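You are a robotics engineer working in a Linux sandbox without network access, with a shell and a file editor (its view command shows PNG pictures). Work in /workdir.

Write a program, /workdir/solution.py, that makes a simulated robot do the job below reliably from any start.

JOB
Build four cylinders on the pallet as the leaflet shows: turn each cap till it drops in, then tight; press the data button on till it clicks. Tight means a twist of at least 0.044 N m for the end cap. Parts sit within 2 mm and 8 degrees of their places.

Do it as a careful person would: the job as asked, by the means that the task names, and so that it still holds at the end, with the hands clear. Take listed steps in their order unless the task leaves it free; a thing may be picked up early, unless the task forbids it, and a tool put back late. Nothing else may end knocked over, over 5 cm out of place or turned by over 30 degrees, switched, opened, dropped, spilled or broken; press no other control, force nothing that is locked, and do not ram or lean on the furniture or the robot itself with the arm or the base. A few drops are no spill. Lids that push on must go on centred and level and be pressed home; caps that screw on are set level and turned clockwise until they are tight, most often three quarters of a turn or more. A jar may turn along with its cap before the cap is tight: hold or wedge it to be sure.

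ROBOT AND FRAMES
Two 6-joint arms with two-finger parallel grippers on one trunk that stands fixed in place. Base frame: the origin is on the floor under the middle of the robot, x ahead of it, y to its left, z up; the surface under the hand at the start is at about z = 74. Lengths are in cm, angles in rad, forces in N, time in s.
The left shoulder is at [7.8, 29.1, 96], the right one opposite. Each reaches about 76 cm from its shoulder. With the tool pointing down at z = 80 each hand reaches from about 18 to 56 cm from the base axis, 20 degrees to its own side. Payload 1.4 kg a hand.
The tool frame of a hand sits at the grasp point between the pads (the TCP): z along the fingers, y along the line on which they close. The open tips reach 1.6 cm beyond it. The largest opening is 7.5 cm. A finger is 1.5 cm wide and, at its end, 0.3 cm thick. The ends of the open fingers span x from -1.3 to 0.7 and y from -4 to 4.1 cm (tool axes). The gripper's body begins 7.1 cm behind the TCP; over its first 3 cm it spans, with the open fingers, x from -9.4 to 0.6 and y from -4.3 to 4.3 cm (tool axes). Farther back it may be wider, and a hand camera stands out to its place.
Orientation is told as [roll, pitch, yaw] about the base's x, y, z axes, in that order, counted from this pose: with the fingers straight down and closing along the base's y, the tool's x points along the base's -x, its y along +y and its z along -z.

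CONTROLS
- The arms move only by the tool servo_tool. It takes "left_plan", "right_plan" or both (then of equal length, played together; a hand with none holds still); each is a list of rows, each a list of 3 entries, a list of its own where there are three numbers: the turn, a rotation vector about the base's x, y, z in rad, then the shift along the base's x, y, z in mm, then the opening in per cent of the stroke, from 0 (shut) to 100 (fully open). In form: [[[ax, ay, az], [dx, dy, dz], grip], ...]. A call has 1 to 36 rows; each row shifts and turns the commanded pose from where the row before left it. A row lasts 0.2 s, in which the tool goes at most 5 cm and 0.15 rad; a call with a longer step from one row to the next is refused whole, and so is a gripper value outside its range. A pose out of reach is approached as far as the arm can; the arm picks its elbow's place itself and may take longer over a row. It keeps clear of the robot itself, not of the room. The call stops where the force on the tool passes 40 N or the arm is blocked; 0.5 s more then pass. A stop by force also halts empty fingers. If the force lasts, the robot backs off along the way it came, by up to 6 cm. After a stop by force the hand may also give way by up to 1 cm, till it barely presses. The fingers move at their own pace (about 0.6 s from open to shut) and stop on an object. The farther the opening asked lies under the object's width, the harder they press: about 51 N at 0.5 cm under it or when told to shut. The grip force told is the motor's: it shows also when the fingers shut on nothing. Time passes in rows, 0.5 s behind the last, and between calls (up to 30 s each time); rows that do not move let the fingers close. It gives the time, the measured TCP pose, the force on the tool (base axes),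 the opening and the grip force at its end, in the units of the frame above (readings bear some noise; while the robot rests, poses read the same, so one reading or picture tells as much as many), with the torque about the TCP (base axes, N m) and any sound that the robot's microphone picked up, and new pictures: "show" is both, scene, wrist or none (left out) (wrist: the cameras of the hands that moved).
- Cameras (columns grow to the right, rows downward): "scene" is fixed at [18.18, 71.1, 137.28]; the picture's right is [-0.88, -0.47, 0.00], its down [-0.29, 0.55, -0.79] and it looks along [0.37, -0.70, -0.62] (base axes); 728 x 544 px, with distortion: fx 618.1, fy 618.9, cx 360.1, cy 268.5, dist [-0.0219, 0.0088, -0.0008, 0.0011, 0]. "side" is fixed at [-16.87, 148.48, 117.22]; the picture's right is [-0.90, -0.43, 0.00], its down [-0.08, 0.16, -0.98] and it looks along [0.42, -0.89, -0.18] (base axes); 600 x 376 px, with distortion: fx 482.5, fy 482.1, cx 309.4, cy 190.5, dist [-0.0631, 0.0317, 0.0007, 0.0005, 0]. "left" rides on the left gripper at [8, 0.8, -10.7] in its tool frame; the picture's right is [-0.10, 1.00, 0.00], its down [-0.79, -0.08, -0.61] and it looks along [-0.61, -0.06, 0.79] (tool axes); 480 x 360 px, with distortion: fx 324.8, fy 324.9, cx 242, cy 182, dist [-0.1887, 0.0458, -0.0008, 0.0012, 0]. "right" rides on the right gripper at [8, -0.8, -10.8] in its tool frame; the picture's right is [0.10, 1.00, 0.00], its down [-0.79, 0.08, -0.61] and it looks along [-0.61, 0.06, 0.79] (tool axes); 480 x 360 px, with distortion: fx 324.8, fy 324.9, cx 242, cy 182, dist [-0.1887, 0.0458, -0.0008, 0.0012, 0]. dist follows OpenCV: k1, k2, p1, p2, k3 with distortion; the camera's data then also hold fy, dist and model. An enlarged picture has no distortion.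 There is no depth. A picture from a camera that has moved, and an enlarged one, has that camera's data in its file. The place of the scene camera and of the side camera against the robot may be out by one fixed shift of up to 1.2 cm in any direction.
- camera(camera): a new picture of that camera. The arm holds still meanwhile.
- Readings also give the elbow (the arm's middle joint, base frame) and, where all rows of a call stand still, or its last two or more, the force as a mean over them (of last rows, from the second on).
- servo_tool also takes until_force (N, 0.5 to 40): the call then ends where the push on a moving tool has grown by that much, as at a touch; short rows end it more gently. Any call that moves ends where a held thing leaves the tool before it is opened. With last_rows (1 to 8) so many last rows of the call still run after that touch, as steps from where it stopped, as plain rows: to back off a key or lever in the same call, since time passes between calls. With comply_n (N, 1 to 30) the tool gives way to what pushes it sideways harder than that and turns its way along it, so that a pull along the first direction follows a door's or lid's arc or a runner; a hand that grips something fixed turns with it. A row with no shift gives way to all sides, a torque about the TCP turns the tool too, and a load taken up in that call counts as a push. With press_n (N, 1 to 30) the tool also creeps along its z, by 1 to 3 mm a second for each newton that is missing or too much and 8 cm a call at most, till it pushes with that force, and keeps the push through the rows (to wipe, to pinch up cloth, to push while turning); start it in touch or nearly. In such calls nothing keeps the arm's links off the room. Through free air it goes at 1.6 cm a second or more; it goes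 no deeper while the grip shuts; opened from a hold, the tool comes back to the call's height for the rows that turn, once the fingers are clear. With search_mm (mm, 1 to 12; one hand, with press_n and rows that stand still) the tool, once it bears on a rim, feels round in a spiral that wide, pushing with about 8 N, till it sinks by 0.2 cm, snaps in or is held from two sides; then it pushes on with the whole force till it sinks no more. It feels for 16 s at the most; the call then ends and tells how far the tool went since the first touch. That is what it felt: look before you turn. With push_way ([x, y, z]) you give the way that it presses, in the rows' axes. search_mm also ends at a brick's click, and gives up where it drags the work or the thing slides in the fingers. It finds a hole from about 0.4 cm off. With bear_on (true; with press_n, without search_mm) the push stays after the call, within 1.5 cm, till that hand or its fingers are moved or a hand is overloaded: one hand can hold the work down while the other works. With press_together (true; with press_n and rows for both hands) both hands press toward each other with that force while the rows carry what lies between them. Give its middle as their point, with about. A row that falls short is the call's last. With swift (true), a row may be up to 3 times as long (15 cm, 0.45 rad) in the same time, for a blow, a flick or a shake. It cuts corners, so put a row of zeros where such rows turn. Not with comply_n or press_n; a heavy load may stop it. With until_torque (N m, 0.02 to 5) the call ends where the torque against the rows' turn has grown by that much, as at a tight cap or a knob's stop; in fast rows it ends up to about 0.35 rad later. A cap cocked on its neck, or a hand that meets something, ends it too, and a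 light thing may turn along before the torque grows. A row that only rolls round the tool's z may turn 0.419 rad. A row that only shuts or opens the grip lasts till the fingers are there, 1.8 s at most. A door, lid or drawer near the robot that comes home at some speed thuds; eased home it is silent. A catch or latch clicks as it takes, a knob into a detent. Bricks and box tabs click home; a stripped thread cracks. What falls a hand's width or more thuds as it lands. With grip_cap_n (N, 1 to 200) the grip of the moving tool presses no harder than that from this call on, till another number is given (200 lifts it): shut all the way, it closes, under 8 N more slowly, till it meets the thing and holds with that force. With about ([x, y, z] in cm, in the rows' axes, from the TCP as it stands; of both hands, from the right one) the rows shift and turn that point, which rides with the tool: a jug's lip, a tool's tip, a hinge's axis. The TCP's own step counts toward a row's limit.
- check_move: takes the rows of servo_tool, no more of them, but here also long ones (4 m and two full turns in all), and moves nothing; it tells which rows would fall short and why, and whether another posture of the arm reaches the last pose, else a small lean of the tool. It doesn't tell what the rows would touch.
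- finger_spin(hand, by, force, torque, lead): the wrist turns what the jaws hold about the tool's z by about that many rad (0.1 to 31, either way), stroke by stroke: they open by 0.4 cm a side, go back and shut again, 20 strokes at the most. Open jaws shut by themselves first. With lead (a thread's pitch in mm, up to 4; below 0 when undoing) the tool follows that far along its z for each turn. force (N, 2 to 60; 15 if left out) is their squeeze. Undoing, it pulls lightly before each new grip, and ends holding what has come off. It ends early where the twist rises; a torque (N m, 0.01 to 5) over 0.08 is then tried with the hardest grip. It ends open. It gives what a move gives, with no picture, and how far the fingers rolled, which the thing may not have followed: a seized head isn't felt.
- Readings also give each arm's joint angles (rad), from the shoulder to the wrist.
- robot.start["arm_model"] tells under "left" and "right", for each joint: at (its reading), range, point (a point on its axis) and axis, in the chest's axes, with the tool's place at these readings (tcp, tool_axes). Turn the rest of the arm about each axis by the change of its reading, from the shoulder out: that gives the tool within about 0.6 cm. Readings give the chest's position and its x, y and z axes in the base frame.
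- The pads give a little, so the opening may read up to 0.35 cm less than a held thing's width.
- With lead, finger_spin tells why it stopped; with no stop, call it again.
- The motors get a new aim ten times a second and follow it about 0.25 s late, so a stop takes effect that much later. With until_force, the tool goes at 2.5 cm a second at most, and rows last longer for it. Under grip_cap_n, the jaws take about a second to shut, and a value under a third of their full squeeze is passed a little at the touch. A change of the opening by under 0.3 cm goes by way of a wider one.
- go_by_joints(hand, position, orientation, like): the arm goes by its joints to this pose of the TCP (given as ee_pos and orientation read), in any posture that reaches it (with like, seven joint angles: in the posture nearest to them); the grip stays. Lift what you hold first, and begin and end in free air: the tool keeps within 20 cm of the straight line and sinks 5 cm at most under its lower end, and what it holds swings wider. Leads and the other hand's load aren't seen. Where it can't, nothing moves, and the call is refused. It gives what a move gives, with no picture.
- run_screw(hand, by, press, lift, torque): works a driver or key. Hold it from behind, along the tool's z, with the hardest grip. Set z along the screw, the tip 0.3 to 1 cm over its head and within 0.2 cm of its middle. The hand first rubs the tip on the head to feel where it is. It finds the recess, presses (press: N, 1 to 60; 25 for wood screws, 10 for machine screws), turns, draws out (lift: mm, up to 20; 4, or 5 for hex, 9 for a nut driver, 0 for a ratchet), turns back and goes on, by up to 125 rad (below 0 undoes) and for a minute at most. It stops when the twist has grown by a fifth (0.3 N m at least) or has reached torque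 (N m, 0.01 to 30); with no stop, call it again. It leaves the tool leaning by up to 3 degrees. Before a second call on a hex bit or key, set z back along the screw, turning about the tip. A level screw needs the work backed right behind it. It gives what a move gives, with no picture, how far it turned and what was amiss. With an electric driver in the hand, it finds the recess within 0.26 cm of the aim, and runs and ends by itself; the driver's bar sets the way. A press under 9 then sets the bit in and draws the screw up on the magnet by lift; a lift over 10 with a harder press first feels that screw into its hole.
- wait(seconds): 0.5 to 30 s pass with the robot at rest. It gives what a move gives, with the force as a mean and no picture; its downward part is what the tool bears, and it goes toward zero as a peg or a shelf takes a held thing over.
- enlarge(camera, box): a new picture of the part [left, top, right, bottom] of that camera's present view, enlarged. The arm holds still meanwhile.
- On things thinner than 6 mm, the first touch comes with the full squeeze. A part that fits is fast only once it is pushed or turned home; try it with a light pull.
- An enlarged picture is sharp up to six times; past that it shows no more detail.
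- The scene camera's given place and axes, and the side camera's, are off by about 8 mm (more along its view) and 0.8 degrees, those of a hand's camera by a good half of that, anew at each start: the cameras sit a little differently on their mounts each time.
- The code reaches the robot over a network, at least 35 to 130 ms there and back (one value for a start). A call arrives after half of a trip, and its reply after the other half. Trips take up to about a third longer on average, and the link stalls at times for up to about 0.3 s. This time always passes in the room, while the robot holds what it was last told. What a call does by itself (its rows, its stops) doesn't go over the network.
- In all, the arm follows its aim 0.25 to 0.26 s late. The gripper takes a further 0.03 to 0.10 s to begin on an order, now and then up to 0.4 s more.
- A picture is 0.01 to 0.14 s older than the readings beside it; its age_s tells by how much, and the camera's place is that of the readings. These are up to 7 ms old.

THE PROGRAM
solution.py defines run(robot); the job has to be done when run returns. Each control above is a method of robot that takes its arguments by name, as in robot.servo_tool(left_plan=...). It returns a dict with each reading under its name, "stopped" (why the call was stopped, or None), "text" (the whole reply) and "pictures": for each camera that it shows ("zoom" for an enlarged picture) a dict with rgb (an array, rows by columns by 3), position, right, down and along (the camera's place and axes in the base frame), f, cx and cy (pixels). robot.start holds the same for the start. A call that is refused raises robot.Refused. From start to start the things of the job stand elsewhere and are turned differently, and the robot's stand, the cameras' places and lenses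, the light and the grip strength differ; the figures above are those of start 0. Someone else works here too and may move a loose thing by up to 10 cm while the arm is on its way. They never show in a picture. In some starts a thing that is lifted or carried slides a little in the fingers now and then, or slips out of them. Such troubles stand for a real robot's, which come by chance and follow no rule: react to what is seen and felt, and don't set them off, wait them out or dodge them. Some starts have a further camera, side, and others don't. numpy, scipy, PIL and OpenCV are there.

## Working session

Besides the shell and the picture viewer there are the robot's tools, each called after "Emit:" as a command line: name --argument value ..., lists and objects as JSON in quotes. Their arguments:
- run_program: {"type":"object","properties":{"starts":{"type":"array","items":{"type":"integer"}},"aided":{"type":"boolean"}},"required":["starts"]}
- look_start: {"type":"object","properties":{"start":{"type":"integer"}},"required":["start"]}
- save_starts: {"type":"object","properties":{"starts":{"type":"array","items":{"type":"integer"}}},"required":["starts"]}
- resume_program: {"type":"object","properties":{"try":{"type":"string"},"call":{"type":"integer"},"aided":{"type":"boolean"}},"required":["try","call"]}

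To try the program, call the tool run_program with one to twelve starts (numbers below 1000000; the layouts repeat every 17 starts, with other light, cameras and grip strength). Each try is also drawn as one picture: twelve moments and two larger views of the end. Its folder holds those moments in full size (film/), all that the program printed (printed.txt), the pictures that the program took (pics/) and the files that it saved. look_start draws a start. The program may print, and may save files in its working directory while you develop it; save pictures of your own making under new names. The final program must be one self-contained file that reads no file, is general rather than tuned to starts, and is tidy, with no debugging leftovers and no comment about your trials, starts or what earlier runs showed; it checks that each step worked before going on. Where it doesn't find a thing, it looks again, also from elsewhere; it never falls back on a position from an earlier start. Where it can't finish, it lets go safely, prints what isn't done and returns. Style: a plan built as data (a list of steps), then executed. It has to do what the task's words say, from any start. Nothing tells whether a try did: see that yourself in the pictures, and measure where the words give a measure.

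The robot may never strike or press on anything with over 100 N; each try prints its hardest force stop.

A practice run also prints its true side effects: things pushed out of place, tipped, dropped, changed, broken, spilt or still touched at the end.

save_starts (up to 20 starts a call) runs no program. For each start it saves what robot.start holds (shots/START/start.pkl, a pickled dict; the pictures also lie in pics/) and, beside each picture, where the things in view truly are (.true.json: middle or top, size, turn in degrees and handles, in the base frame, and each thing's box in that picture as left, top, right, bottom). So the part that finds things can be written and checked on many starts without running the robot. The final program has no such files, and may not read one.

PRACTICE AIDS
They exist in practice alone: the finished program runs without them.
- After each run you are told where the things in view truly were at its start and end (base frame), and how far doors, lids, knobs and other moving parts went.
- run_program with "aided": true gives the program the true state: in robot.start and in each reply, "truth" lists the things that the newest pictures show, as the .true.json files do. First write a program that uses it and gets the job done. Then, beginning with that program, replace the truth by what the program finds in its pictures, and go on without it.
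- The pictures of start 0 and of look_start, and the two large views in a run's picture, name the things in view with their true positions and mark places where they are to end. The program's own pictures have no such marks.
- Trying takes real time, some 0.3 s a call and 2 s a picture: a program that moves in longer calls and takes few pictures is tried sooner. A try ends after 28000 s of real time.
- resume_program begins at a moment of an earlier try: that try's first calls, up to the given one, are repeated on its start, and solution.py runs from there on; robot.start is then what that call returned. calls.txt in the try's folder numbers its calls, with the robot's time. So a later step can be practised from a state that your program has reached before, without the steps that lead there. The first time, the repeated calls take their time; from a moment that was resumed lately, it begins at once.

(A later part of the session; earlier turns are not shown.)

```bash
cd /workdir && cat src/a_base.py
```

```text
"""Builds four cylinders on the workpiece pallet, in the order of the leaflet.

Every part and the pallet are found by fitting their outlines to enlarged pictures. The arms'
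readings are only good for coarse moves, so each grasp and each fit is steered by the hand's own
camera, which sees the fingers, the held part and its place in one picture.

Lengths are in cm, angles in rad, in the robot's base frame.
"""
import copy
import functools
import itertools
import re
from dataclasses import dataclass

import cv2
import numpy as np
from scipy.ndimage import gaussian_filter1d
from scipy.optimize import linear_sum_assignment
from scipy.spatial import ConvexHull
from scipy.spatial.transform import Rotation

PI = np.pi
UP = np.array([0.0, 0.0, 1.0])
DOWNWARD = np.diag([-1.0, 1.0, -1.0])      # the tool's axes with the fingers straight down
TABLE = 74.0
CRUISE = 86.5                              # the height at which the hands travel
HOVER = 5.0                                # the distance from which a part is looked at
WORK_AREA = ((15.5, 80.0), (-50.0, 50.0))
STATION = 30.0                             # from the middle of the work place to either yellow tape
MIDDLES = np.arange(-40.0, 40.0, 0.25)     # the y at which that middle may lie
BEAM = ((-20.0, -42.0, 80.0), (16.0, 42.0, 85.5))      # the corners of the frame that bears the arms

# The pallet, in its own frame, whose origin is the foot of the pin.
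PLATE = 78.15
PLATE_HALF = (5.655, 8.385)
PLATE_CORNER = 1.02
PLATE_THICKNESS = 1.45
POCKETS = ((3.357, 5.622), (-3.357, -5.622), (3.357, -5.622), (-3.357, 5.622))
POCKET_RADIUS = 2.09
POCKET_DEPTH = 0.7
BARREL_TOP = 1.8
PIN = len(POCKETS)                         # the pin counts as the fifth place

# The hand, in the tool frame.
STROKE = 7.5
TIP_Z, TIP_NEAR, TIP_FAR = 1.6, 0.55, -0.65
JOINTS = [0, 1, 3, 4, 5, 6]                # which of the joint readings belong to real joints
STIFFNESS = np.array([8e3, 8e3, 8e3, 1e3, 1e3, 1e3])   # of the joints, N cm per rad
GIVE = 12.0                                # how far an arm may be aimed beyond what it presses on
PLAY = np.radians([0.5, 1.0, 1.5, 3.0, 3.0, 3.0])      # how far the joints may stand off their readings

# What the colour does across an edge, going outward: a gradient in RGB, or ANY.
ANY = np.zeros(3)
LIGHTER = np.full(3, 0.5)
DARKER = -LIGHTER
BRASSIER = np.array([0.7, 0.0, -0.7])


class Trouble(Exception):
    """A step did not go as it should."""


# ------------------------------------------------------------------------------------ geometry

def unit(v):
    return v / np.maximum(np.linalg.norm(v, axis=-1, keepdims=True), 1e-9)


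def norm(v):
    return float(np.linalg.norm(v))


def wrap(angle):
    return (angle + PI) % (2 * PI) - PI


def rot(vector):
    return cv2.Rodrigues(np.asarray(vector, float))[0]


def rotvec(matrix):
    return Rotation.from_matrix(matrix).as_rotvec()


def heading(angle):
    return np.array([np.cos(angle), np.sin(angle), 0.0])


def bearing(v):
    return float(np.arctan2(v[1], v[0]))


def turn_onto(a, b):
    """The shortest rotation that takes the direction a to the direction b."""
    axis = np.cross(a, b)
    return rot(unit(axis) * np.arctan2(norm(axis), a @ b))


def tool_axes(yaw, lean):
    """Fingers that close level and point down, leaning away from the robot toward the yaw."""
    return rot(UP * yaw) @ rot([0.0, -lean, 0.0]) @ DOWNWARD


def yaw_and_lean(axes):
    yaw = bearing(np.cross(axes[:, 1], UP))
    return yaw, float(np.arctan2(axes[:, 2] @ heading(yaw), -axes[2, 2]))


class Pose:
    """A rigid transform; `@` chains poses or maps points."""

    def __init__(self, p=(0.0, 0.0, 0.0), R=None):
        self.p = np.array(p, float)
        self.R = np.eye(3) if R is None else np.array(R, float)

    def __matmul__(self, other):
        if isinstance(other, Pose):
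            return Pose(self.p + self.R @ other.p, self.R @ other.R)
        return np.asarray(other, float) @ self.R.T + self.p

    def inv(self):
        return Pose(-self.p @ self.R, self.R.T)

    def shifted(self, by):
        return Pose(self.p + by, self.R)

    def turned(self, rotation, about):
        return Pose(about + rotation @ (self.p - about), rotation @ self.R)

    @property
    def axis(self):
        return self.R[:, 2]

    @property
    def tilt(self):
        return float(np.arccos(np.clip(self.R[2, 2], -1.0, 1.0)))


def circle(radius, z, count=12):
    angles = np.arange(count) * 2 * PI / count
    return np.stack([radius * np.cos(angles), radius * np.sin(angles), np.full(count, z)], 1)


def solid(points, margin=0.0):
    """The convex hull of the points, as rows [n, d] with n.x + d <= 0 inside."""
    planes = np.unique(ConvexHull(points).equations.round(5), axis=0)
    return planes - [0.0, 0.0, 0.0, margin]


def drum(pose, radius, low, high):
    """A cylinder about the pose's axis, as a solid."""
    normals = np.vstack([circle(1.0, 0.0, 16), UP, -UP]) @ pose.R.T
    reach = np.r_[np.full(16, radius), high, -low]
    return np.column_stack([normals, -normals @ pose.p - reach])


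def box_distance(points, low, high):
    beyond = np.maximum(np.subtract(low, points), np.subtract(points, high))
    return np.linalg.norm(beyond.clip(0.0), axis=-1) + beyond.max(-1).clip(None, 0.0)


def hidden(points, eye, solids):
    """Which of the points lie behind or inside one of the solids, seen from the eye."""
    result = np.zeros(len(points), bool)
    for planes in solids:
        outside = points @ planes[:, :3].T + planes[:, 3]
        slope = (eye - points) @ planes[:, :3].T
        crossing = -outside / np.where(np.abs(slope) < 1e-9, 1e-9, slope)
        enters = np.where(slope < 0, crossing, 0.0).max(1).clip(0.0)
        leaves = np.where(slope >= 0, crossing, 1.0).min(1).clip(None, 1.0)
        result |= enters < leaves
    return result


# ------------------------------------------------------------------------------------ outlines
# An outline is an array of samples [point, tangent, outward, cue] in the thing's own frame.

def arc(radius, z, cue, middle=0.0, half=PI, centre=(0.0, 0.0)):
    count = max(8, int(half / PI * (20 + 16 * radius)))
    angles = middle + half * ((2 * np.arange(count) + 1) / count - 1)
    outward = np.stack([np.cos(angles), np.sin(angles), np.zeros(count)], 1)
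    return np.hstack([np.r_[centre, z] + radius * outward, np.cross(UP, outward), outward,
                      np.tile(cue, (count, 1))])


def segment(a, b, outward, cue, count=10):
    a, b = np.array(a, float), np.array(b, float)
    points = a + (np.arange(count)[:, None] + 0.5) / count * (b - a)
    return np.hstack([points, np.tile(np.r_[unit(b - a), outward, cue], (count, 1))])


def round_outline(edges, eye, centre=(0.0, 0.0, 0.0)):
    """The outline of a turned part; its near and far arcs and its flanks face the eye."""
    centre = np.array(centre, float)
    toward = bearing(eye - centre)
    pieces = []
    for where, radius, z, cue in edges:
        spread = np.arccos(min(radius / max(norm((eye - centre)[:2]), 1e-3), 0.95))
        if where == "flanks":
            for outward in (heading(toward + spread), heading(toward - spread)):
                pieces.append(segment(radius * outward + UP * z[0], radius * outward + UP * z[1],
                                      outward, cue, int(4 + 4 * (z[1] - z[0]))))
        else:
            middle, half = {"ring": (0.0, PI), "near": (toward, 0.92 * spread),
                            "far": (toward + PI, 0.97 * (PI - spread))}[where]
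            pieces.append(arc(radius, z, cue, middle, half))
    outline = np.vstack(pieces)
    outline[:, :3] += centre
    return outline


def coil_outline(count=240):
    """The spring's wire: three and a half rising turns, and a level half turn at either end."""
    turns = np.linspace(0.0, 4.5, count)
    outward = np.stack([np.cos(2 * PI * turns), np.sin(2 * PI * turns), np.zeros(count)], 1)
    points = 0.705 * outward + np.outer(np.interp(turns, [0.5, 4.0], [0.04, 1.56]), UP)
    return np.hstack([points, unit(np.gradient(points, axis=0)), outward, np.zeros((count, 3))])


def pallet_outline(filled, eye):
    """The plate, by its lower edge on the near sides, and each pocket or what stands in it."""
    (hx, hy), corner = PLATE_HALF, PLATE_CORNER
    half = np.array([[hx, corner - hy, 0], [hx, hy - corner, 0], [hx - corner, hy, 0], [corner - hx, hy, 0]])
    corners = np.vstack([half, -half])
    pieces = []
    for a, b in zip(corners, np.roll(corners, -1, 0)):
        outward = unit(np.cross(b - a, UP))
        down, cue = (UP * PLATE_THICKNESS, DARKER) if (eye - a) @ outward > 0 else (0.0, ANY)
        pieces.append(segment(a - down, b - down, outward, cue, int(2 + 2 * norm(b - a))))
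    for centre, parts in zip(POCKETS, filled):
        if not parts:
            pieces.append(arc(POCKET_RADIUS, 0.0, LIGHTER, centre=centre))
            continue
        edges = [("near", 2.055, POCKET_DEPTH, ANY), ("flanks", 2.0, (0.9, 2.3), ANY)]
        edges += ([("far", 2.0, POCKET_DEPTH + CAP.seat + CAP.height, ANY)] if parts[-1] is CAP
                  else [("far", 2.0, 2.5, ANY), ("ring", 1.258, 2.32, DARKER)])
        pieces.append(round_outline(edges, eye, np.r_[centre, -POCKET_DEPTH]))
    return np.vstack(pieces + [round_outline(kind.edges[:3], eye) for kind in filled[PIN]])


def pallet_solids(pose, filled):
    """What stands on the pallet and hides its edges."""
    solids = [drum(pose @ Pose(np.r_[centre, 0.0]), 1.88, 0.0, 2.2 if parts[-1] is CAP else 1.7)
              for centre, parts in zip(POCKETS, filled) if parts]
    return solids + [drum(pose, 1.0, 0.1, 1.15)] * bool(filled[PIN])


def pallet_screen(pose, filled):
    """The pallet and what stands on it, taken generously, as what hides the table behind."""
    hx, hy = np.add(PLATE_HALF, 0.5)
    body = solid(pose @ list(itertools.product((-hx, hx), (-hy, hy), (TABLE - PLATE, 0.3))))
    return [body] + [drum(pose @ Pose(np.r_[centre, 0.0]), 2.5, 0.0, 2.5)
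                     for centre, parts in zip(POCKETS, filled) if parts]


def finger_corners(side, width):
    """One finger, as the corners of a convex body in the tool frame."""
    corners = np.array([[TIP_NEAR, 0, TIP_Z], [TIP_FAR, 0, TIP_Z], [TIP_NEAR, 0.29, TIP_Z],
                        [TIP_FAR, 0.25, TIP_Z], [0.6, 0.76, -1.1], [-3.1, 0.3, -1.1],
                        [0.6, 0, -1.1], [-3.1, 0, -1.1]])
    root = np.array([[0.7, 0, -6.4], [0.7, 2.9, -6.4], [-8.0, 0, -6.4], [-8.0, 1.5, -6.4]])
    return [(body + [0, width / 2, 0]) * [1, side, 1]
            for body in (corners, np.vstack([corners[4:], root]))]


def finger_outline(width):
    pieces = []
    for s in (1, -1):
        y = s * width / 2
        tip, knee, root = (np.array(corner) for corner in (
            [TIP_NEAR, y + s * 0.29, TIP_Z], [0.6, y + s * 0.76, -1.1], [0.65, y + s * 1.76, -3.5]))
        pieces += [segment(tip + 0.1 * (knee - tip), knee + 0.1 * (tip - knee), [0, s, 0], LIGHTER, 16),
                   segment(knee + 0.1 * (root - knee), root, [0, s, 0], LIGHTER, 16),
                   segment([TIP_NEAR, y + s * 0.05, TIP_Z], [TIP_NEAR, y + s * 0.22, TIP_Z], UP, LIGHTER, 5)]
    return np.vstack(pieces)


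# --------------------------------------------------------------------------------------- parts

@dataclass(eq=False)
class Kind:
    """A kind of part. Its own frame lies in the middle of its underside."""
    name: str
    count: int
    radius: float
    height: float
    width: float               # between the fingers
    bite: float                # how far the fingertips reach below its top
    squeeze: float             # N
    span: float                # the opening at which the fingertips bear on its top
    mouth: float               # its height over the plate when it meets the rim of its place,
    let_go: float              # when the fingers may open,
    seat: float                # and when it is home
    hue: tuple = None          # degrees
    pallor: float = 0.4        # the least saturation of its colour
    edges: tuple = ()          # (where, radius, z, cue)
    bodies: tuple = ()         # (radius, low, high) of what hides its own edges
    foot: float = 0.0          # the height from which it has its full radius

    def outline(self, eye):
        return round_outline(self.edges, eye)

    def solids(self, pose):
        return [drum(pose, *body) for body in self.bodies]

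    def ball(self, place, margin):
        """A ball about the part as it stands at the place."""
        return place + UP * self.height / 2, np.hypot(self.radius, self.height / 2) + margin

    def hull(self, pose, margin=0.0):
        return drum(pose, self.radius + margin, self.foot - margin, self.height + margin)


def barrel(name, hue, pallor, bore):
    return Kind(name, count=2, radius=2.0, height=2.5, width=4.0, bite=1.2, squeeze=30.0, span=3.3,
                mouth=0.0, let_go=-POCKET_DEPTH, seat=-POCKET_DEPTH, hue=hue, pallor=pallor, edges=(
                    ("flanks", 2.0, (0.2, 2.3), ANY), ("near", 2.0, 0.06, ANY), ("far", 1.995, 2.5, ANY),
                    ("near", 2.005, 2.48, ANY), ("ring", 1.258, 2.32, DARKER), ("ring", bore, 2.295, LIGHTER)))


def piston(name, hue, radius):
    return Kind(name, count=2, radius=radius, height=2.2, width=0.82, bite=0.7, squeeze=15.0, span=0.1,
                mouth=1.62, let_go=0.8, seat=-0.43, hue=hue, bodies=((0.36, 0.5, 2.1),), edges=(
                    ("flanks", 0.407, (0.7, 2.0), ANY), ("near", radius, 0.01, ANY),
                    ("far", radius, 0.43, ANY), ("ring", 0.149, 2.2, ANY), ("far", 0.36, 2.18, ANY)))


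WIDE_BARREL = barrel("wide-bore barrel", (13, 31), 0.5, 1.028)
NARROW_BARREL = barrel("narrow-bore barrel", (112, 162), 0.33, 0.83)
LARGE_PISTON = piston("large piston", (-14, 11), 1.0)
SMALL_PISTON = piston("small piston", (30, 50), 0.793)
SPRING = Kind("spring", count=4, radius=0.75, height=1.6, width=1.5, bite=0.55, squeeze=14.0, span=1.1,
              mouth=1.78, let_go=1.05, seat=0.0, hue=(29, 50), pallor=0.17, edges=(
                  ("far", 0.75, 1.52, -BRASSIER), ("near", 0.75, 0.08, -BRASSIER),
                  ("near", 0.66, 1.52, BRASSIER), ("far", 0.66, 0.08, BRASSIER)))
BUTTON = Kind("data button", count=1, radius=1.11, height=1.34, width=2.2, bite=0.65, squeeze=40.0, span=0.6,
              mouth=0.62, let_go=0.0, seat=0.0, hue=(46, 66), edges=(
                  ("flanks", 1.108, (0.2, 1.1), ANY), ("near", 1.108, 0.02, ANY), ("far", 1.108, 1.23, ANY),
                  ("ring", 0.604, 1.34, DARKER), ("ring", 0.701, 1.34, LIGHTER)))
CAP = Kind("end cap", count=4, radius=2.0, height=0.8, width=4.0, bite=0.25, squeeze=30.0, span=2.2,
           mouth=1.82, let_go=1.82, seat=1.45, foot=0.47, edges=(
               ("far", 2.023, 0.778, ANY), ("near", 2.023, 0.755, ANY), ("near", 2.023, 0.45, ANY),
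               ("near", 0.472, 0.77, ANY)))
KINDS = (BUTTON, WIDE_BARREL, NARROW_BARREL, LARGE_PISTON, SMALL_PISTON, SPRING, CAP)
```

```bash
cd /workdir && ls runs/047_start76 && grep -n "meet the robot" -r runs/047_start7[36] --include=*.txt | cut -c1-600 | head -20; sed -n 1140,1160p runs/047_start76/calls.txt | cut -c1-300; grep -n "^\[11[345]" runs/047_start76/printed.txt | cut -c1-300 | head -40
```

```text
calls.txt
film
film.png
fits.pkl
log.txt
pics
printed.txt
snaps.pkl
solution.py
runs/047_start73/log.txt:469:[236 254s]     r 3 d [-0.32,0.17,-2.06] w [0.01,0.0,-0.0] -> [21.08,-10.93,78.5] F [0.3,-0.2,0.1] T [-0.01,0.02,0.05] g 5.63 0.1  right hand out of reach, approached as far as the arm can: row 2 (row 2: the arm would meet the robot's body; short by 0.7 cm and 0.0 rad)
runs/047_start73/log.txt:470:[237 255s]     r 1 d [-0.11,0.06,-0.69] w [0.0,0.0,-0.0] -> [21.07,-10.93,78.5] F [0.2,0.4,0.5] T [-0.02,-0.01,0.01] g 5.63 0.1  right hand out of reach, approached as far as the arm can: row 1 (row 1: the arm would meet the robot's body; short by 0.7 cm and 0.0 rad)
runs/047_start73/log.txt:472:[238 256s]     r 9 d [-0.18,0.24,-1.43] w [0.01,0.0,-0.0] -> [20.92,-10.95,79.72] F [0.1,-0.9,-0.6] T [0.0,-0.04,0.01] g 5.63 0.0  right hand out of reach, approached as far as the arm can: row 4 (row 4: the arm would meet the robot's body; short by 0.5 cm and 0.0 rad)
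runs/047_start73/log.txt:473:[239 257s]     r 5 d [0.01,0.17,-2.66] w [0.0,0.0,-0.0] -> [20.92,-10.94,79.72] F [0.0,-0.3,-1.2] T [0.04,-0.01,0.01] g 5.63 0.1  right hand out of reach, approached as far as the arm can: row 1 (row 1: the arm would meet the robot's body; short by 0.5 cm and 0.0 rad)
runs/047_start73/log.txt:474:[240 258s]     r 4 d [0.21,0.11,-2.12] w [0.0,0.0,-0.0] -> [20.92,-10.94,79.72] F [1.1,0.5,-0.7] T [0.03,0.02,0.04] g 5.63 0.0  right hand out of reach, approached as far as the arm can: row 1 (row 1: the arm would meet the robot's body; short by 0.6 cm and 0.0 rad)
runs/047_start73/log.txt:477:[242 261s]     r 9 d [-0.44,-0.01,-1.36] w [0.0,0.01,-0.0] -> [21.08,-10.8,79.47] F [0.5,0.5,1.7] T [-0.04,0.01,-0.03] g 5.63 0.0  right hand out of reach, approached as far as the arm can: row 5 (row 5: the arm would meet the robot's body; short by 0.4 cm and 0.0 rad)
runs/047_start73/log.txt:478:[243 262s]     r 4 d [0.12,0.02,-2.1] w [0.0,0.0,-0.0] -> [21.08,-10.81,79.48] F [0.8,0.0,0.6] T [-0.01,0.01,0.02] g 5.63 0.1  right hand out of reach, approached as far as the arm can: row 1 (row 1: the arm would meet the robot's body; short by 0.6 cm and 0.0 rad)
runs/047_start73/log.txt:481:[245 264s]     r 9 d [-0.57,0.03,-0.87] w [0.0,0.0,-0.0] -> [21.04,-10.92,79.11] F [0.3,0.5,-0.4] T [-0.04,-0.05,0.03] g 5.63 0.0  right hand out of reach, approached as far as the arm can: row 5 (row 5: the arm would meet the robot's body; short by 0.3 cm and 0.0 rad)
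runs/047_start73/log.txt:482:[246 265s]     r 4 d [0.08,0.03,-1.94] w [0.0,0.0,-0.0] -> [21.01,-10.91,79.11] F [0.7,0.2,0.0] T [0.02,0.0,0.0] g 5.63 0.1  right hand out of reach, approached as far as the arm can: row 1 (row 1: the arm would meet the robot's body; short by 0.5 cm and 0.0 rad)
runs/047_start73/log.txt:485:[248 268s]     r 8 d [-0.6,-0.02,-0.55] w [0.0,0.0,-0.0] -> [21.02,-10.91,78.8] F [1.1,0.7,-0.6] T [-0.04,-0.01,0.03] g 5.63 0.1  right hand out of reach, approached as far as the arm can: row 5 (row 5: the arm would meet the robot's body; short by 0.6 cm and 0.0 rad)
runs/047_start73/log.txt:488:[250 271s]     r 8 d [-0.49,-0.1,-0.44] w [0.0,0.0,-0.0] -> [21.03,-10.87,78.75] F [1.0,1.3,-0.5] T [-0.02,0.0,0.0] g 5.63 0.1  right hand out of reach, approached as far as the arm can: row 5 (row 5: the arm would meet the robot's body; short by 0.6 cm and 0.0 rad)
runs/047_start73/log.txt:491:[252 274s]     r 8 d [-0.45,0.06,-0.35] w [0.0,0.0,-0.0] -> [21.13,-10.82,78.68] F [0.6,0.8,-0.6] T [-0.03,-0.05,0.07] g 5.63 0.0  right hand out of reach, approached as far as the arm can: row 5 (row 5: the arm would meet the robot's body; short by 0.5 cm and 0.0 rad)
runs/047_start73/log.txt:494:[254 277s]     r 8 d [-0.5,-0.08,-0.24] w [0.0,0.0,-0.0] -> [21.02,-10.81,78.64] F [1.0,0.6,-1.1] T [-0.02,-0.01,-0.04] g 5.63 0.0  right hand out of reach, approached as far as the arm can: row 5 (row 5: the arm would meet the robot's body; short by 0.5 cm and 0.0 rad)
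runs/047_start73/log.txt:499:[257 281s]     r 8 d [-0.43,-0.03,0.08] w [-0.0,-0.0,0.0] -> [20.99,-10.79,78.39] F [0.6,-0.5,-0.7] T [0.0,-0.02,0.01] g 5.63 0.0  right hand out of reach, approached as far as the arm can: row 5 (row 5: the arm would meet the robot's body; short by 0.4 cm and 0.0 rad)
runs/047_start76/log.txt:2582:[1121 1309s]     l 5 d [-2.05,0.52,-4.54] w [0.01,0.02,-0.0] -> [28.27,-1.65,78.64] F [-0.2,1.3,1.4] T [0.01,-0.02,-0.07] g 5.64 0.0  left hand out of reach, approached as far as the arm can: row 4 (row 4: the arm would meet the robot's body; short by 0.9 cm and 0.0 rad)
runs/047_start76/log.txt:2583:[1122 1310s]     l 1 d [-0.41,0.1,-0.91] w [0.0,0.0,-0.0] -> [28.27,-1.65,78.64] F [-0.2,0.8,0.8] T [0.04,-0.02,-0.03] g 5.64 0.1  left hand out of reach, approached as far as the arm can: row 1 (row 1: the arm would meet the robot's body; short by 1.0 cm and 0.0 rad)
runs/047_start76/log.txt:2586:[1124 1311s]     l 4 d [-0.9,-0.12,-2.63] w [0.01,0.0,-0.0] -> [28.26,-1.65,78.64] F [0.3,0.5,1.4] T [0.01,-0.03,-0.02] g 5.64 0.1  left hand out of reach, approached as far as the arm can: row 1 (row 1: the arm would meet the robot's body; short by 0.6 cm and 0.0 rad)
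runs/047_start76/log.txt:2587:[1125 1312s]     l 3 d [-0.67,-0.09,-1.98] w [0.0,0.0,-0.0] -> [28.26,-1.65,78.63] F [0.3,0.5,0.2] T [0.01,0.0,0.0] g 5.64 0.1  left hand out of reach, approached as far as the arm can: row 1 (row 1: the arm would meet the robot's body; short by 0.6 cm and 0.0 rad)
runs/047_start76/log.txt:2588:[1126 1313s]     l 2 d [-0.45,-0.06,-1.32] w [0.0,0.0,-0.0] -> [28.26,-1.65,78.63] F [-0.4,-0.2,0.4] T [0.05,-0.04,0.0] g 5.64 0.3  left hand out of reach, approached as far as the arm can: row 1 (row 1: the arm would meet the robot's body; short by 0.7 cm and 0.0 rad)
runs/047_start76/log.txt:2589:[1127 1314s]     l 1 d [-0.22,-0.03,-0.66] w [0.0,0.0,-0.0] -> [28.26,-1.65,78.63] F [1.2,1.5,0.5] T [0.05,-0.04,-0.01] g 5.64 0.1  left hand out of reach, approached as far as the arm can: row 1 (row 1: the arm would meet the robot's body; short by 0.8 cm and 0.0 rad)
1140 1327.4 s servo_tool
1141 1328.2 s servo_tool
1142 1329.1 s servo_tool
1143 1329.9 s servo_tool
1144 1330.8 s servo_tool
1145 1331.6 s servo_tool
1146 1332.7 s servo_tool
1147 1334.2 s servo_tool
1148 1335.0 s servo_tool
1149 1335.8 s servo_tool
1150 1336.7 s servo_tool
1151 1337.6 s servo_tool
1152 1338.4 s servo_tool
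1153 1339.3 s servo_tool
1154 1340.2 s servo_tool
1155 1341.0 s servo_tool
1156 1342.4 s servo_tool
1157 1344.7 s servo_tool
1158 1351.0 s servo_tool
1159 1351.2 s enlarge
1160 1351.5 s enlarge
```

```bash
cd /workdir && cat dev.py; cat y1.py; cat st.py
```

```text
# ======================================================================= DEVELOPMENT ONLY
import pickle, base64, time, sys
class Watchdog(BaseException): pass
class Dev:
    most = 300; longest = 1500; began = time.monotonic()
    calls = CALL0; t = 0.0; log = open("log.txt", "w"); snaps = {}; fits = []; robot = None; truth = None; places = []
def f2(v, n=2): return str(np.round(np.asarray(v, float), n).tolist()).replace(" ", "")
def say(*a, loud=False):
    line = f"[{Dev.calls} {Dev.t:.0f}s] " + " ".join(f2(x) if isinstance(x, (np.ndarray, float, np.floating)) else str(x) for x in a)
    Dev.log.write(line + "\n"); Dev.log.flush()
    if loud: print(line)
class Logged:
    def __init__(s, robot): s.r = robot; s.start = robot.start; s.Refused = robot.Refused; Dev.truth = robot.start.get("truth")
    def __getattr__(s, name):
        def call(**kw):
            if Dev.calls - CALL0 > Dev.most or time.monotonic() - Dev.began > Dev.longest: raise Watchdog("WATCHDOG")
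            r = getattr(s.r, name)(**kw); Dev.calls += 1; Dev.t = r.get("t", Dev.t); Dev.truth = r.get("truth", Dev.truth)
            for h in ("left", "right"):
                if h + "_plan" in kw or kw.get("hand") == h:
                    p = kw.get(h + "_plan", [[[0] * 3] * 3]); extra = [l for l in r["text"].split("\n") if not l.startswith(("t:", "left_", "right_", "chest", "left j", "right j", "truth"))]
                    say("   ", h[0], len(p), "d", np.sum([x[1] for x in p], 0) / 10, "w", np.sum([x[0] for x in p], 0), "->", f2(r[h + "_ee_pos"]), "F", f2(r.get(h + "_mean force", r[h + "_force"]), 1), "T", f2(r[h + "_wrist_torque"]),
                        "g", r[h + "_grip_width"], r[h + "_grasp_force"], {k: v for k, v in kw.items() if "plan" not in k} or "", " | ".join(extra)[:400])
            for t in things():
                c = np.array(t["centre"]); key = t["name"]
                if any(k in key for k in ("barrel", "piston", "spring", "cap", "data", "pallet")) and (c[2] < 75.45 or "pallet" in key or t.get("tilt", 0) > 25):
                    if not any(k == key and norm(c - p) < 1.0 for k, p in Dev.places): Dev.places.append((key, c)); say("PLACE", key, c, t.get("tilt"))
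            if name == "enlarge": r["pictures"]["zoom"]["call"] = Dev.calls
            return r
        return call
_shot_init = Shot.__init__
def _si(s, picture, camera): _shot_init(s, picture, camera); s.call = picture.get("call", 0)
Shot.__init__ = _si
def overlay(shot, name, *items, k=2):
    im = cv2.resize(shot.rgb, None, fx=k, fy=k).astype(np.uint8)[:, :, ::-1].copy()
    for outline, pose, solids, image in items:
        pts, px, n, c = visible_part(shot, outline, pose, solids)
        if len(px):
            d = nearest_edges(shot.rgb if image is None else image, px, n, c, 2.5)
            for a, e in zip(px, d): cv2.circle(im, tuple(int(q) for q in (a * k + (k - 1) / 2).round()), k, (255, 255, 0) if abs(e) < 1.1 else (255, 0, 255), -1)
    cv2.imwrite(f"o{shot.call:03d}_{name}.jpg", im)
_fit_part, _fit_pallet = fit_part, fit_pallet
def fit_part(shot, kind, guess, spread, radius, solids=()):
    m = _fit_part(shot, kind, guess, spread, radius, solids)
    say("  fit", shot.call, kind.name, m.pose.p, "moved", m.pose.p - guess.p, "tilt", f2(np.degrees(m.pose.axis[:2]), 1), "q", m.quality, m.samples)
    Dev.fits.append(dict(call=shot.call, kind=kind.name, cam=(shot.camera.p, shot.camera.R), pose=(m.pose.p, m.pose.R), guess=(guess.p, guess.R), spread=spread, radius=radius, solids=list(solids), q=m.quality))
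    if OVERLAYS: overlay(shot, kind.name.replace(" ", "_"), (kind.outline(m.pose.inv() @ shot.camera.p), m.pose, kind.solids(m.pose) + list(solids), None))
    return m
def fit_pallet(shots, filled, guess, spread, reach, solids=()):
    m = _fit_pallet(shots, filled, guess, spread, reach, solids); shot = shots[0]
    say("  fit", shot.call, "pallet", m.pose.p, "moved", m.pose.p - guess.p, "yaw", np.degrees(bearing(m.pose.R[:, 0])), "tilt", f2(np.degrees(m.pose.axis[:2]), 1), "q", m.quality, m.samples)
    Dev.fits.append(dict(call=shot.call, kind="pallet", cam=(shot.camera.p, shot.camera.R), pose=(m.pose.p, m.pose.R), guess=(guess.p, guess.R), spread=spread, radius=reach, solids=list(solids), q=m.quality, filled=[[k.name for k in f] for f in filled]))
    if OVERLAYS: overlay(shot, "pallet", (pallet_outline(filled, m.pose.inv() @ shot.camera.p), m.pose, pallet_solids(m.pose, filled) + list(solids), None))
    return m
def _pack(o):
    if isinstance(o, Kind): return ("K", o.name)
    if isinstance(o, Hand): return int(o.name == "right")
    if isinstance(o, Pose): return ("P", o.p, o.R)
    if isinstance(o, list): return [_pack(x) for x in o]
    if isinstance(o, tuple): return ("T", [_pack(x) for x in o])
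    if isinstance(o, dict): return {k: _pack(v) for k, v in o.items() if k not in ("robot", "reply", "hands", "scene") and not callable(v)}
    if o.__class__.__name__ == "Loose": return ("L", _pack(dict(o.__dict__)))
    return o
def _unpack(o):
    if isinstance(o, tuple):
        if o[0] == "K": return next(k for k in KINDS if k.name == o[1])
        if o[0] == "P": return Pose(o[1], o[2])
        if o[0] == "L": return Loose(**_unpack(o[1]))
        return tuple(_unpack(x) for x in o[1])
    if isinstance(o, list): return [_unpack(x) for x in o]
    if isinstance(o, dict): return {k: _unpack(v) for k, v in o.items()}
    return o
def snap(job, label=""):
    Dev.snaps[Dev.calls] = (label, _pack(dict(job.__dict__)), [_pack(dict(h.__dict__)) for h in job.hands], _pack(dict(job.scene.__dict__))); say("SNAP", label)
    pickle.dump(Dev.snaps, open("snaps.pkl", "wb")); pickle.dump(Dev.fits, open("fits.pkl", "wb"))
def restore(cls, robot):
    label, j, hs, sc = pickle.loads(base64.b64decode(STATE))
    job = cls.__new__(cls); job.__dict__.update(_unpack(j)); job.hands = []
    for d in hs:
        h = Hand.__new__(Hand); h.__dict__.update(_unpack(d)); h.robot = robot; job.hands.append(h)
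    job.scene = Eye.__new__(Eye); job.scene.__dict__.update(_unpack(sc)); job.scene.robot = robot
    job.busy = None if job.busy is None else job.hands[job.busy]
    r = robot.r.wait(seconds=0.5); Dev.calls += 1
    for h in job.hands: h.note(r)
    return job, label
def things():
    T = Dev.truth or []; return T['things'] if isinstance(T, dict) else T
def tr(near):
    return ' '.join(f"{t['name'].split()[-1]} {t['centre'][0]},{t['centre'][1]} z{t['centre'][2]} y{t['yaw']:.0f} t{t['tilt']}" for t in things() if norm(np.array(t['centre'][:2]) - near[:2]) < 2.9 and t['centre'][2] > 77 and ('cap' in t['name'] or 'barrel' in t['name']))
def extra(h): return ' | '.join(l for l in h.reply['text'].split('\n') if not l.startswith(("t:", "left_", "right_", "chest", "left j", "right j", "truth")))[:250]
_level = Hand.level
def _lv(h, seen, z):
    r = _level(h, seen, z); q = h.reply[h.name + "_joint angles"]
    say("  level", h.name[0], "q", f2(q, 3), "offs", f2(np.degrees(h.offsets), 1), "skew", f2(np.degrees(rotvec(h.skew)), 2), "sag", h.sag, "P" if z == PLATE else "T"); return r
Hand.level = _lv
import os
def run(robot):
    robot=Logged(robot); Dev.most=MOST; Dev.longest=LONGEST
    job,first=restore(Job,robot) if STATE else (Job(robot),0)
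    try:
        for n in range(first,LAST):
            snap(job,n); say('STEP',n,PLAN[n])
            t=job.carry_out(PLAN[n])
            if t: say('GAVE UP',n,PLAN[n],t,loud=True); break
            if n==0: say('pallet',job.pallet.p,job.middle,[k.name for k in job.missing()],' '.join(f"{p.kind.name[:3]}{f2(p.place[:2],0)}" for p in job.loose))
        else: snap(job,LAST)
        job.finish()
    finally: say('real',time.monotonic()-Dev.began,'cpu',time.process_time(),loud=True); pickle.dump(Dev.fits, open("fits.pkl", "wb"))
import sys,glob,re
for r in sys.argv[1].split(','):
  for d in sorted(glob.glob(f'/workdir/runs/{r}*')):
    out=[];cur=None
    for l in open(d+'/log.txt'):
        m=re.match(r'\[(\d+) \d+s\] (\S+) (.*)',l)
        if not m: continue
        if m[2]=='STEP':
            w=m[3].split(); cur=[f"{w[0]}:{w[1][:3]}@{m[1]}",0,[],0]; out.append(cur)
        elif m[2]=='peck': cur[1]+=1
        elif m[2]=='hover': cur[3]+=1
        elif m[2]=='inspect':
            v=re.search(r'\[(.*?)\] \[(.*?)\] (\S+) (\d+)',m[3]); cur[2].append(f"z{v[1].split(',')[2]}".replace('0.','.'))
        elif m[2]=='TROUBLE': cur[2].append('!'+m[1])
    print(d.split('/')[-1],' | '.join(f"{a} h{h}p{b} {' '.join([x for x in c[:-1] if x[0]=='!']+c[-1:])}" for a,b,c,h in out))
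```

```bash
cd /workdir && sed -n 455,470p runs/047_start73/log.txt | cut -c1-260; echo; sed -n 2570,2584p runs/047_start76/log.txt | cut -c1-260; grep -l "meet the robot" runs/*/log.txt; ls shots | head -30
```

```text
[230 240s]   fit 229 pallet [39.38,-9.38,78.18] moved [0.02,-0.01,-0.0] yaw -0.38 tilt [-0.2,0.1] q 0.84 436
[230 240s]   level l q [0.838,0.583,0.0,1.716,0.459,1.534,-0.002] offs [0.0,0.7,-1.7,0.3,0.7,-2.0] skew [-0.21,0.51,0.08] sag -0.06 P
[230 240s]   fit 230 narrow-bore barrel [36.0,-3.69,77.58] moved [-0.04,0.03,0.13] tilt [0.0,-0.2] q 0.87 143
[230 240s]   fit 230 narrow-bore barrel [36.0,-3.68,77.59] moved [-0.05,0.04,-0.56] tilt [0.1,-0.2] q 0.85 143
[230 240s] inspect narrow-bore barrel [-0.04,0.03,0.13] [0.04,-0.15] 0.87 143 True barrel 35.0,-3.4 z78.7 y172 t0
[230 240s] SNAP 6
[230 240s] STEP 6 wide-bore barrel at pocket 2
[231 247s]     l 25 d [-12.98,42.25,17.26] w [0.1,0.15,1.18] -> [21.9,39.16,99.82] F [-0.6,-0.8,-0.5] T [0.02,-0.01,0.05] g 4.9 0.1  
[232 251s]     r 15 d [0.04,28.48,-18.25] w [-0.04,0.18,1.15] -> [22.07,-11.53,82.02] F [0.2,0.5,2.7] T [-0.05,0.07,0.04] g 5.63 0.1  
[233 251s]   fit 233 wide-bore barrel [21.13,-10.19,74.12] moved [-0.15,-0.17,0.12] tilt [0.7,-1.1] q 0.89 169
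[233 251s]   level r q [0.853,0.271,0.0,2.197,0.679,1.559,-0.045] offs [0.0,0.2,-1.1,0.4,0.4,3.3] skew [0.75,0.34,0.0] sag -0.15 T
[234 252s]     r 3 d [-1.14,0.7,-3.03] w [0.01,0.0,0.02] -> [21.18,-10.88,78.97] F [1.1,-1.3,2.0] T [-0.05,0.03,0.05] g 5.63 0.0  
[235 252s]   fit 235 wide-bore barrel [21.13,-10.15,74.0] moved [-0.12,0.19,0.0] tilt [-0.0,-0.2] q 0.93 169
[235 252s]   level r q [0.894,0.346,0.0,2.251,0.545,1.555,-0.023] offs [0.0,0.2,-1.1,0.4,0.4,3.4] skew [0.82,0.49,-0.0] sag -0.15 T
[236 254s]     r 3 d [-0.32,0.17,-2.06] w [0.01,0.0,-0.0] -> [21.08,-10.93,78.5] F [0.3,-0.2,0.1] T [-0.01,0.02,0.05] g 5.63 0.1  right hand out of reach, approached as far as the arm can: row 2 (row 2: the arm would meet the robot's body; short by 0.7 cm and 
[237 255s]     r 1 d [-0.11,0.06,-0.69] w [0.0,0.0,-0.0] -> [21.07,-10.93,78.5] F [0.2,0.4,0.5] T [-0.02,-0.01,0.01] g 5.63 0.1  right hand out of reach, approached as far as the arm can: row 1 (row 1: the arm would meet the robot's body; short by 0.7 cm and 0

[1114 1279s] STEP 21 end cap at pocket 2
[1115 1286s]     l 21 d [-11.88,38.38,15.62] w [0.05,-0.03,0.48] -> [23.55,40.2,100.11] F [-0.6,-1.1,-1.4] T [0.06,-0.03,-0.01] g 2.26 0.0  
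[1116 1291s]     r 23 d [3.16,35.62,-18.89] w [0.07,-0.1,1.72] -> [24.92,-2.02,81.08] F [-0.6,-2.3,2.1] T [-0.08,0.08,-0.02] g 5.57 0.1  
[1117 1291s]   fit 1117 end cap [31.01,-0.7,74.14] moved [0.04,-0.04,0.14] tilt [-0.9,-0.3] q 0.98 63
[1117 1291s]   level r q [0.913,0.389,0.0,2.061,0.476,1.309,-0.534] offs [0.0,0.8,-2.1,-1.4,5.5,2.1] skew [-0.04,0.56,0.02] sag -0.0 T
[1118 1300s]     r 23 d [-3.27,-35.81,18.33] w [-0.07,0.09,-1.73] -> [21.8,-38.01,99.16] F [0.9,0.8,-1.3] T [-0.04,0.0,0.01] g 5.57 0.1  
[1119 1307s]     l 34 d [5.87,-42.24,-18.97] w [0.3,0.04,-2.93] -> [29.41,-2.23,81.52] F [0.4,-1.5,1.8] T [0.09,0.02,0.0] g 5.64 0.0  
[1120 1307s]   fit 1120 end cap [27.46,-0.29,73.76] moved [0.04,0.13,-0.24] tilt [0.7,-0.3] q 0.75 81
[1120 1307s]   fit 1120 end cap [27.46,-0.29,73.76] moved [-0.0,0.0,-0.0] tilt [1.1,-0.6] q 0.72 79
[1120 1307s]   fit 1120 end cap [27.7,-0.25,74.22] moved [-0.19,-0.05,-0.66] tilt [1.3,-3.4] q 0.59 79
[1120 1307s]   fit 1120 end cap [27.45,-0.29,73.73] moved [0.41,0.09,1.09] tilt [1.2,-0.3] q 0.76 79
[1120 1307s]   level l q [1.124,0.579,0.0,1.801,0.695,1.744,-1.546] offs [0.0,0.8,-1.3,4.2,1.8,1.1] skew [-0.22,0.7,-0.04] sag 0.13 T
[1121 1309s]     l 5 d [-2.05,0.52,-4.54] w [0.01,0.02,-0.0] -> [28.27,-1.65,78.64] F [-0.2,1.3,1.4] T [0.01,-0.02,-0.07] g 5.64 0.0  left hand out of reach, approached as far as the arm can: row 4 (row 4: the arm would meet the robot's body; short by 0.9 cm a
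[1122 1310s]     l 1 d [-0.41,0.1,-0.91] w [0.0,0.0,-0.0] -> [28.27,-1.65,78.64] F [-0.2,0.8,0.8] T [0.04,-0.02,-0.03] g 5.64 0.1  left hand out of reach, approached as far as the arm can: row 1 (row 1: the arm would meet the robot's body; short by 1.0 cm and 
[1123 1310s]   fit 1123 end cap [27.52,-0.44,74.14] moved [-0.1,-0.13,0.14] tilt [-0.6,-0.3] q 0.86 80
runs/011_start1/log.txt
runs/029_start1/log.txt
runs/033_start10/log.txt
runs/033_start13/log.txt
runs/043_start39/log.txt
runs/044_start59/log.txt
runs/047_start73/log.txt
runs/047_start76/log.txt
0
1
10
11
12
13
14
15
16
2
3
4
5
6
7
8
9
```

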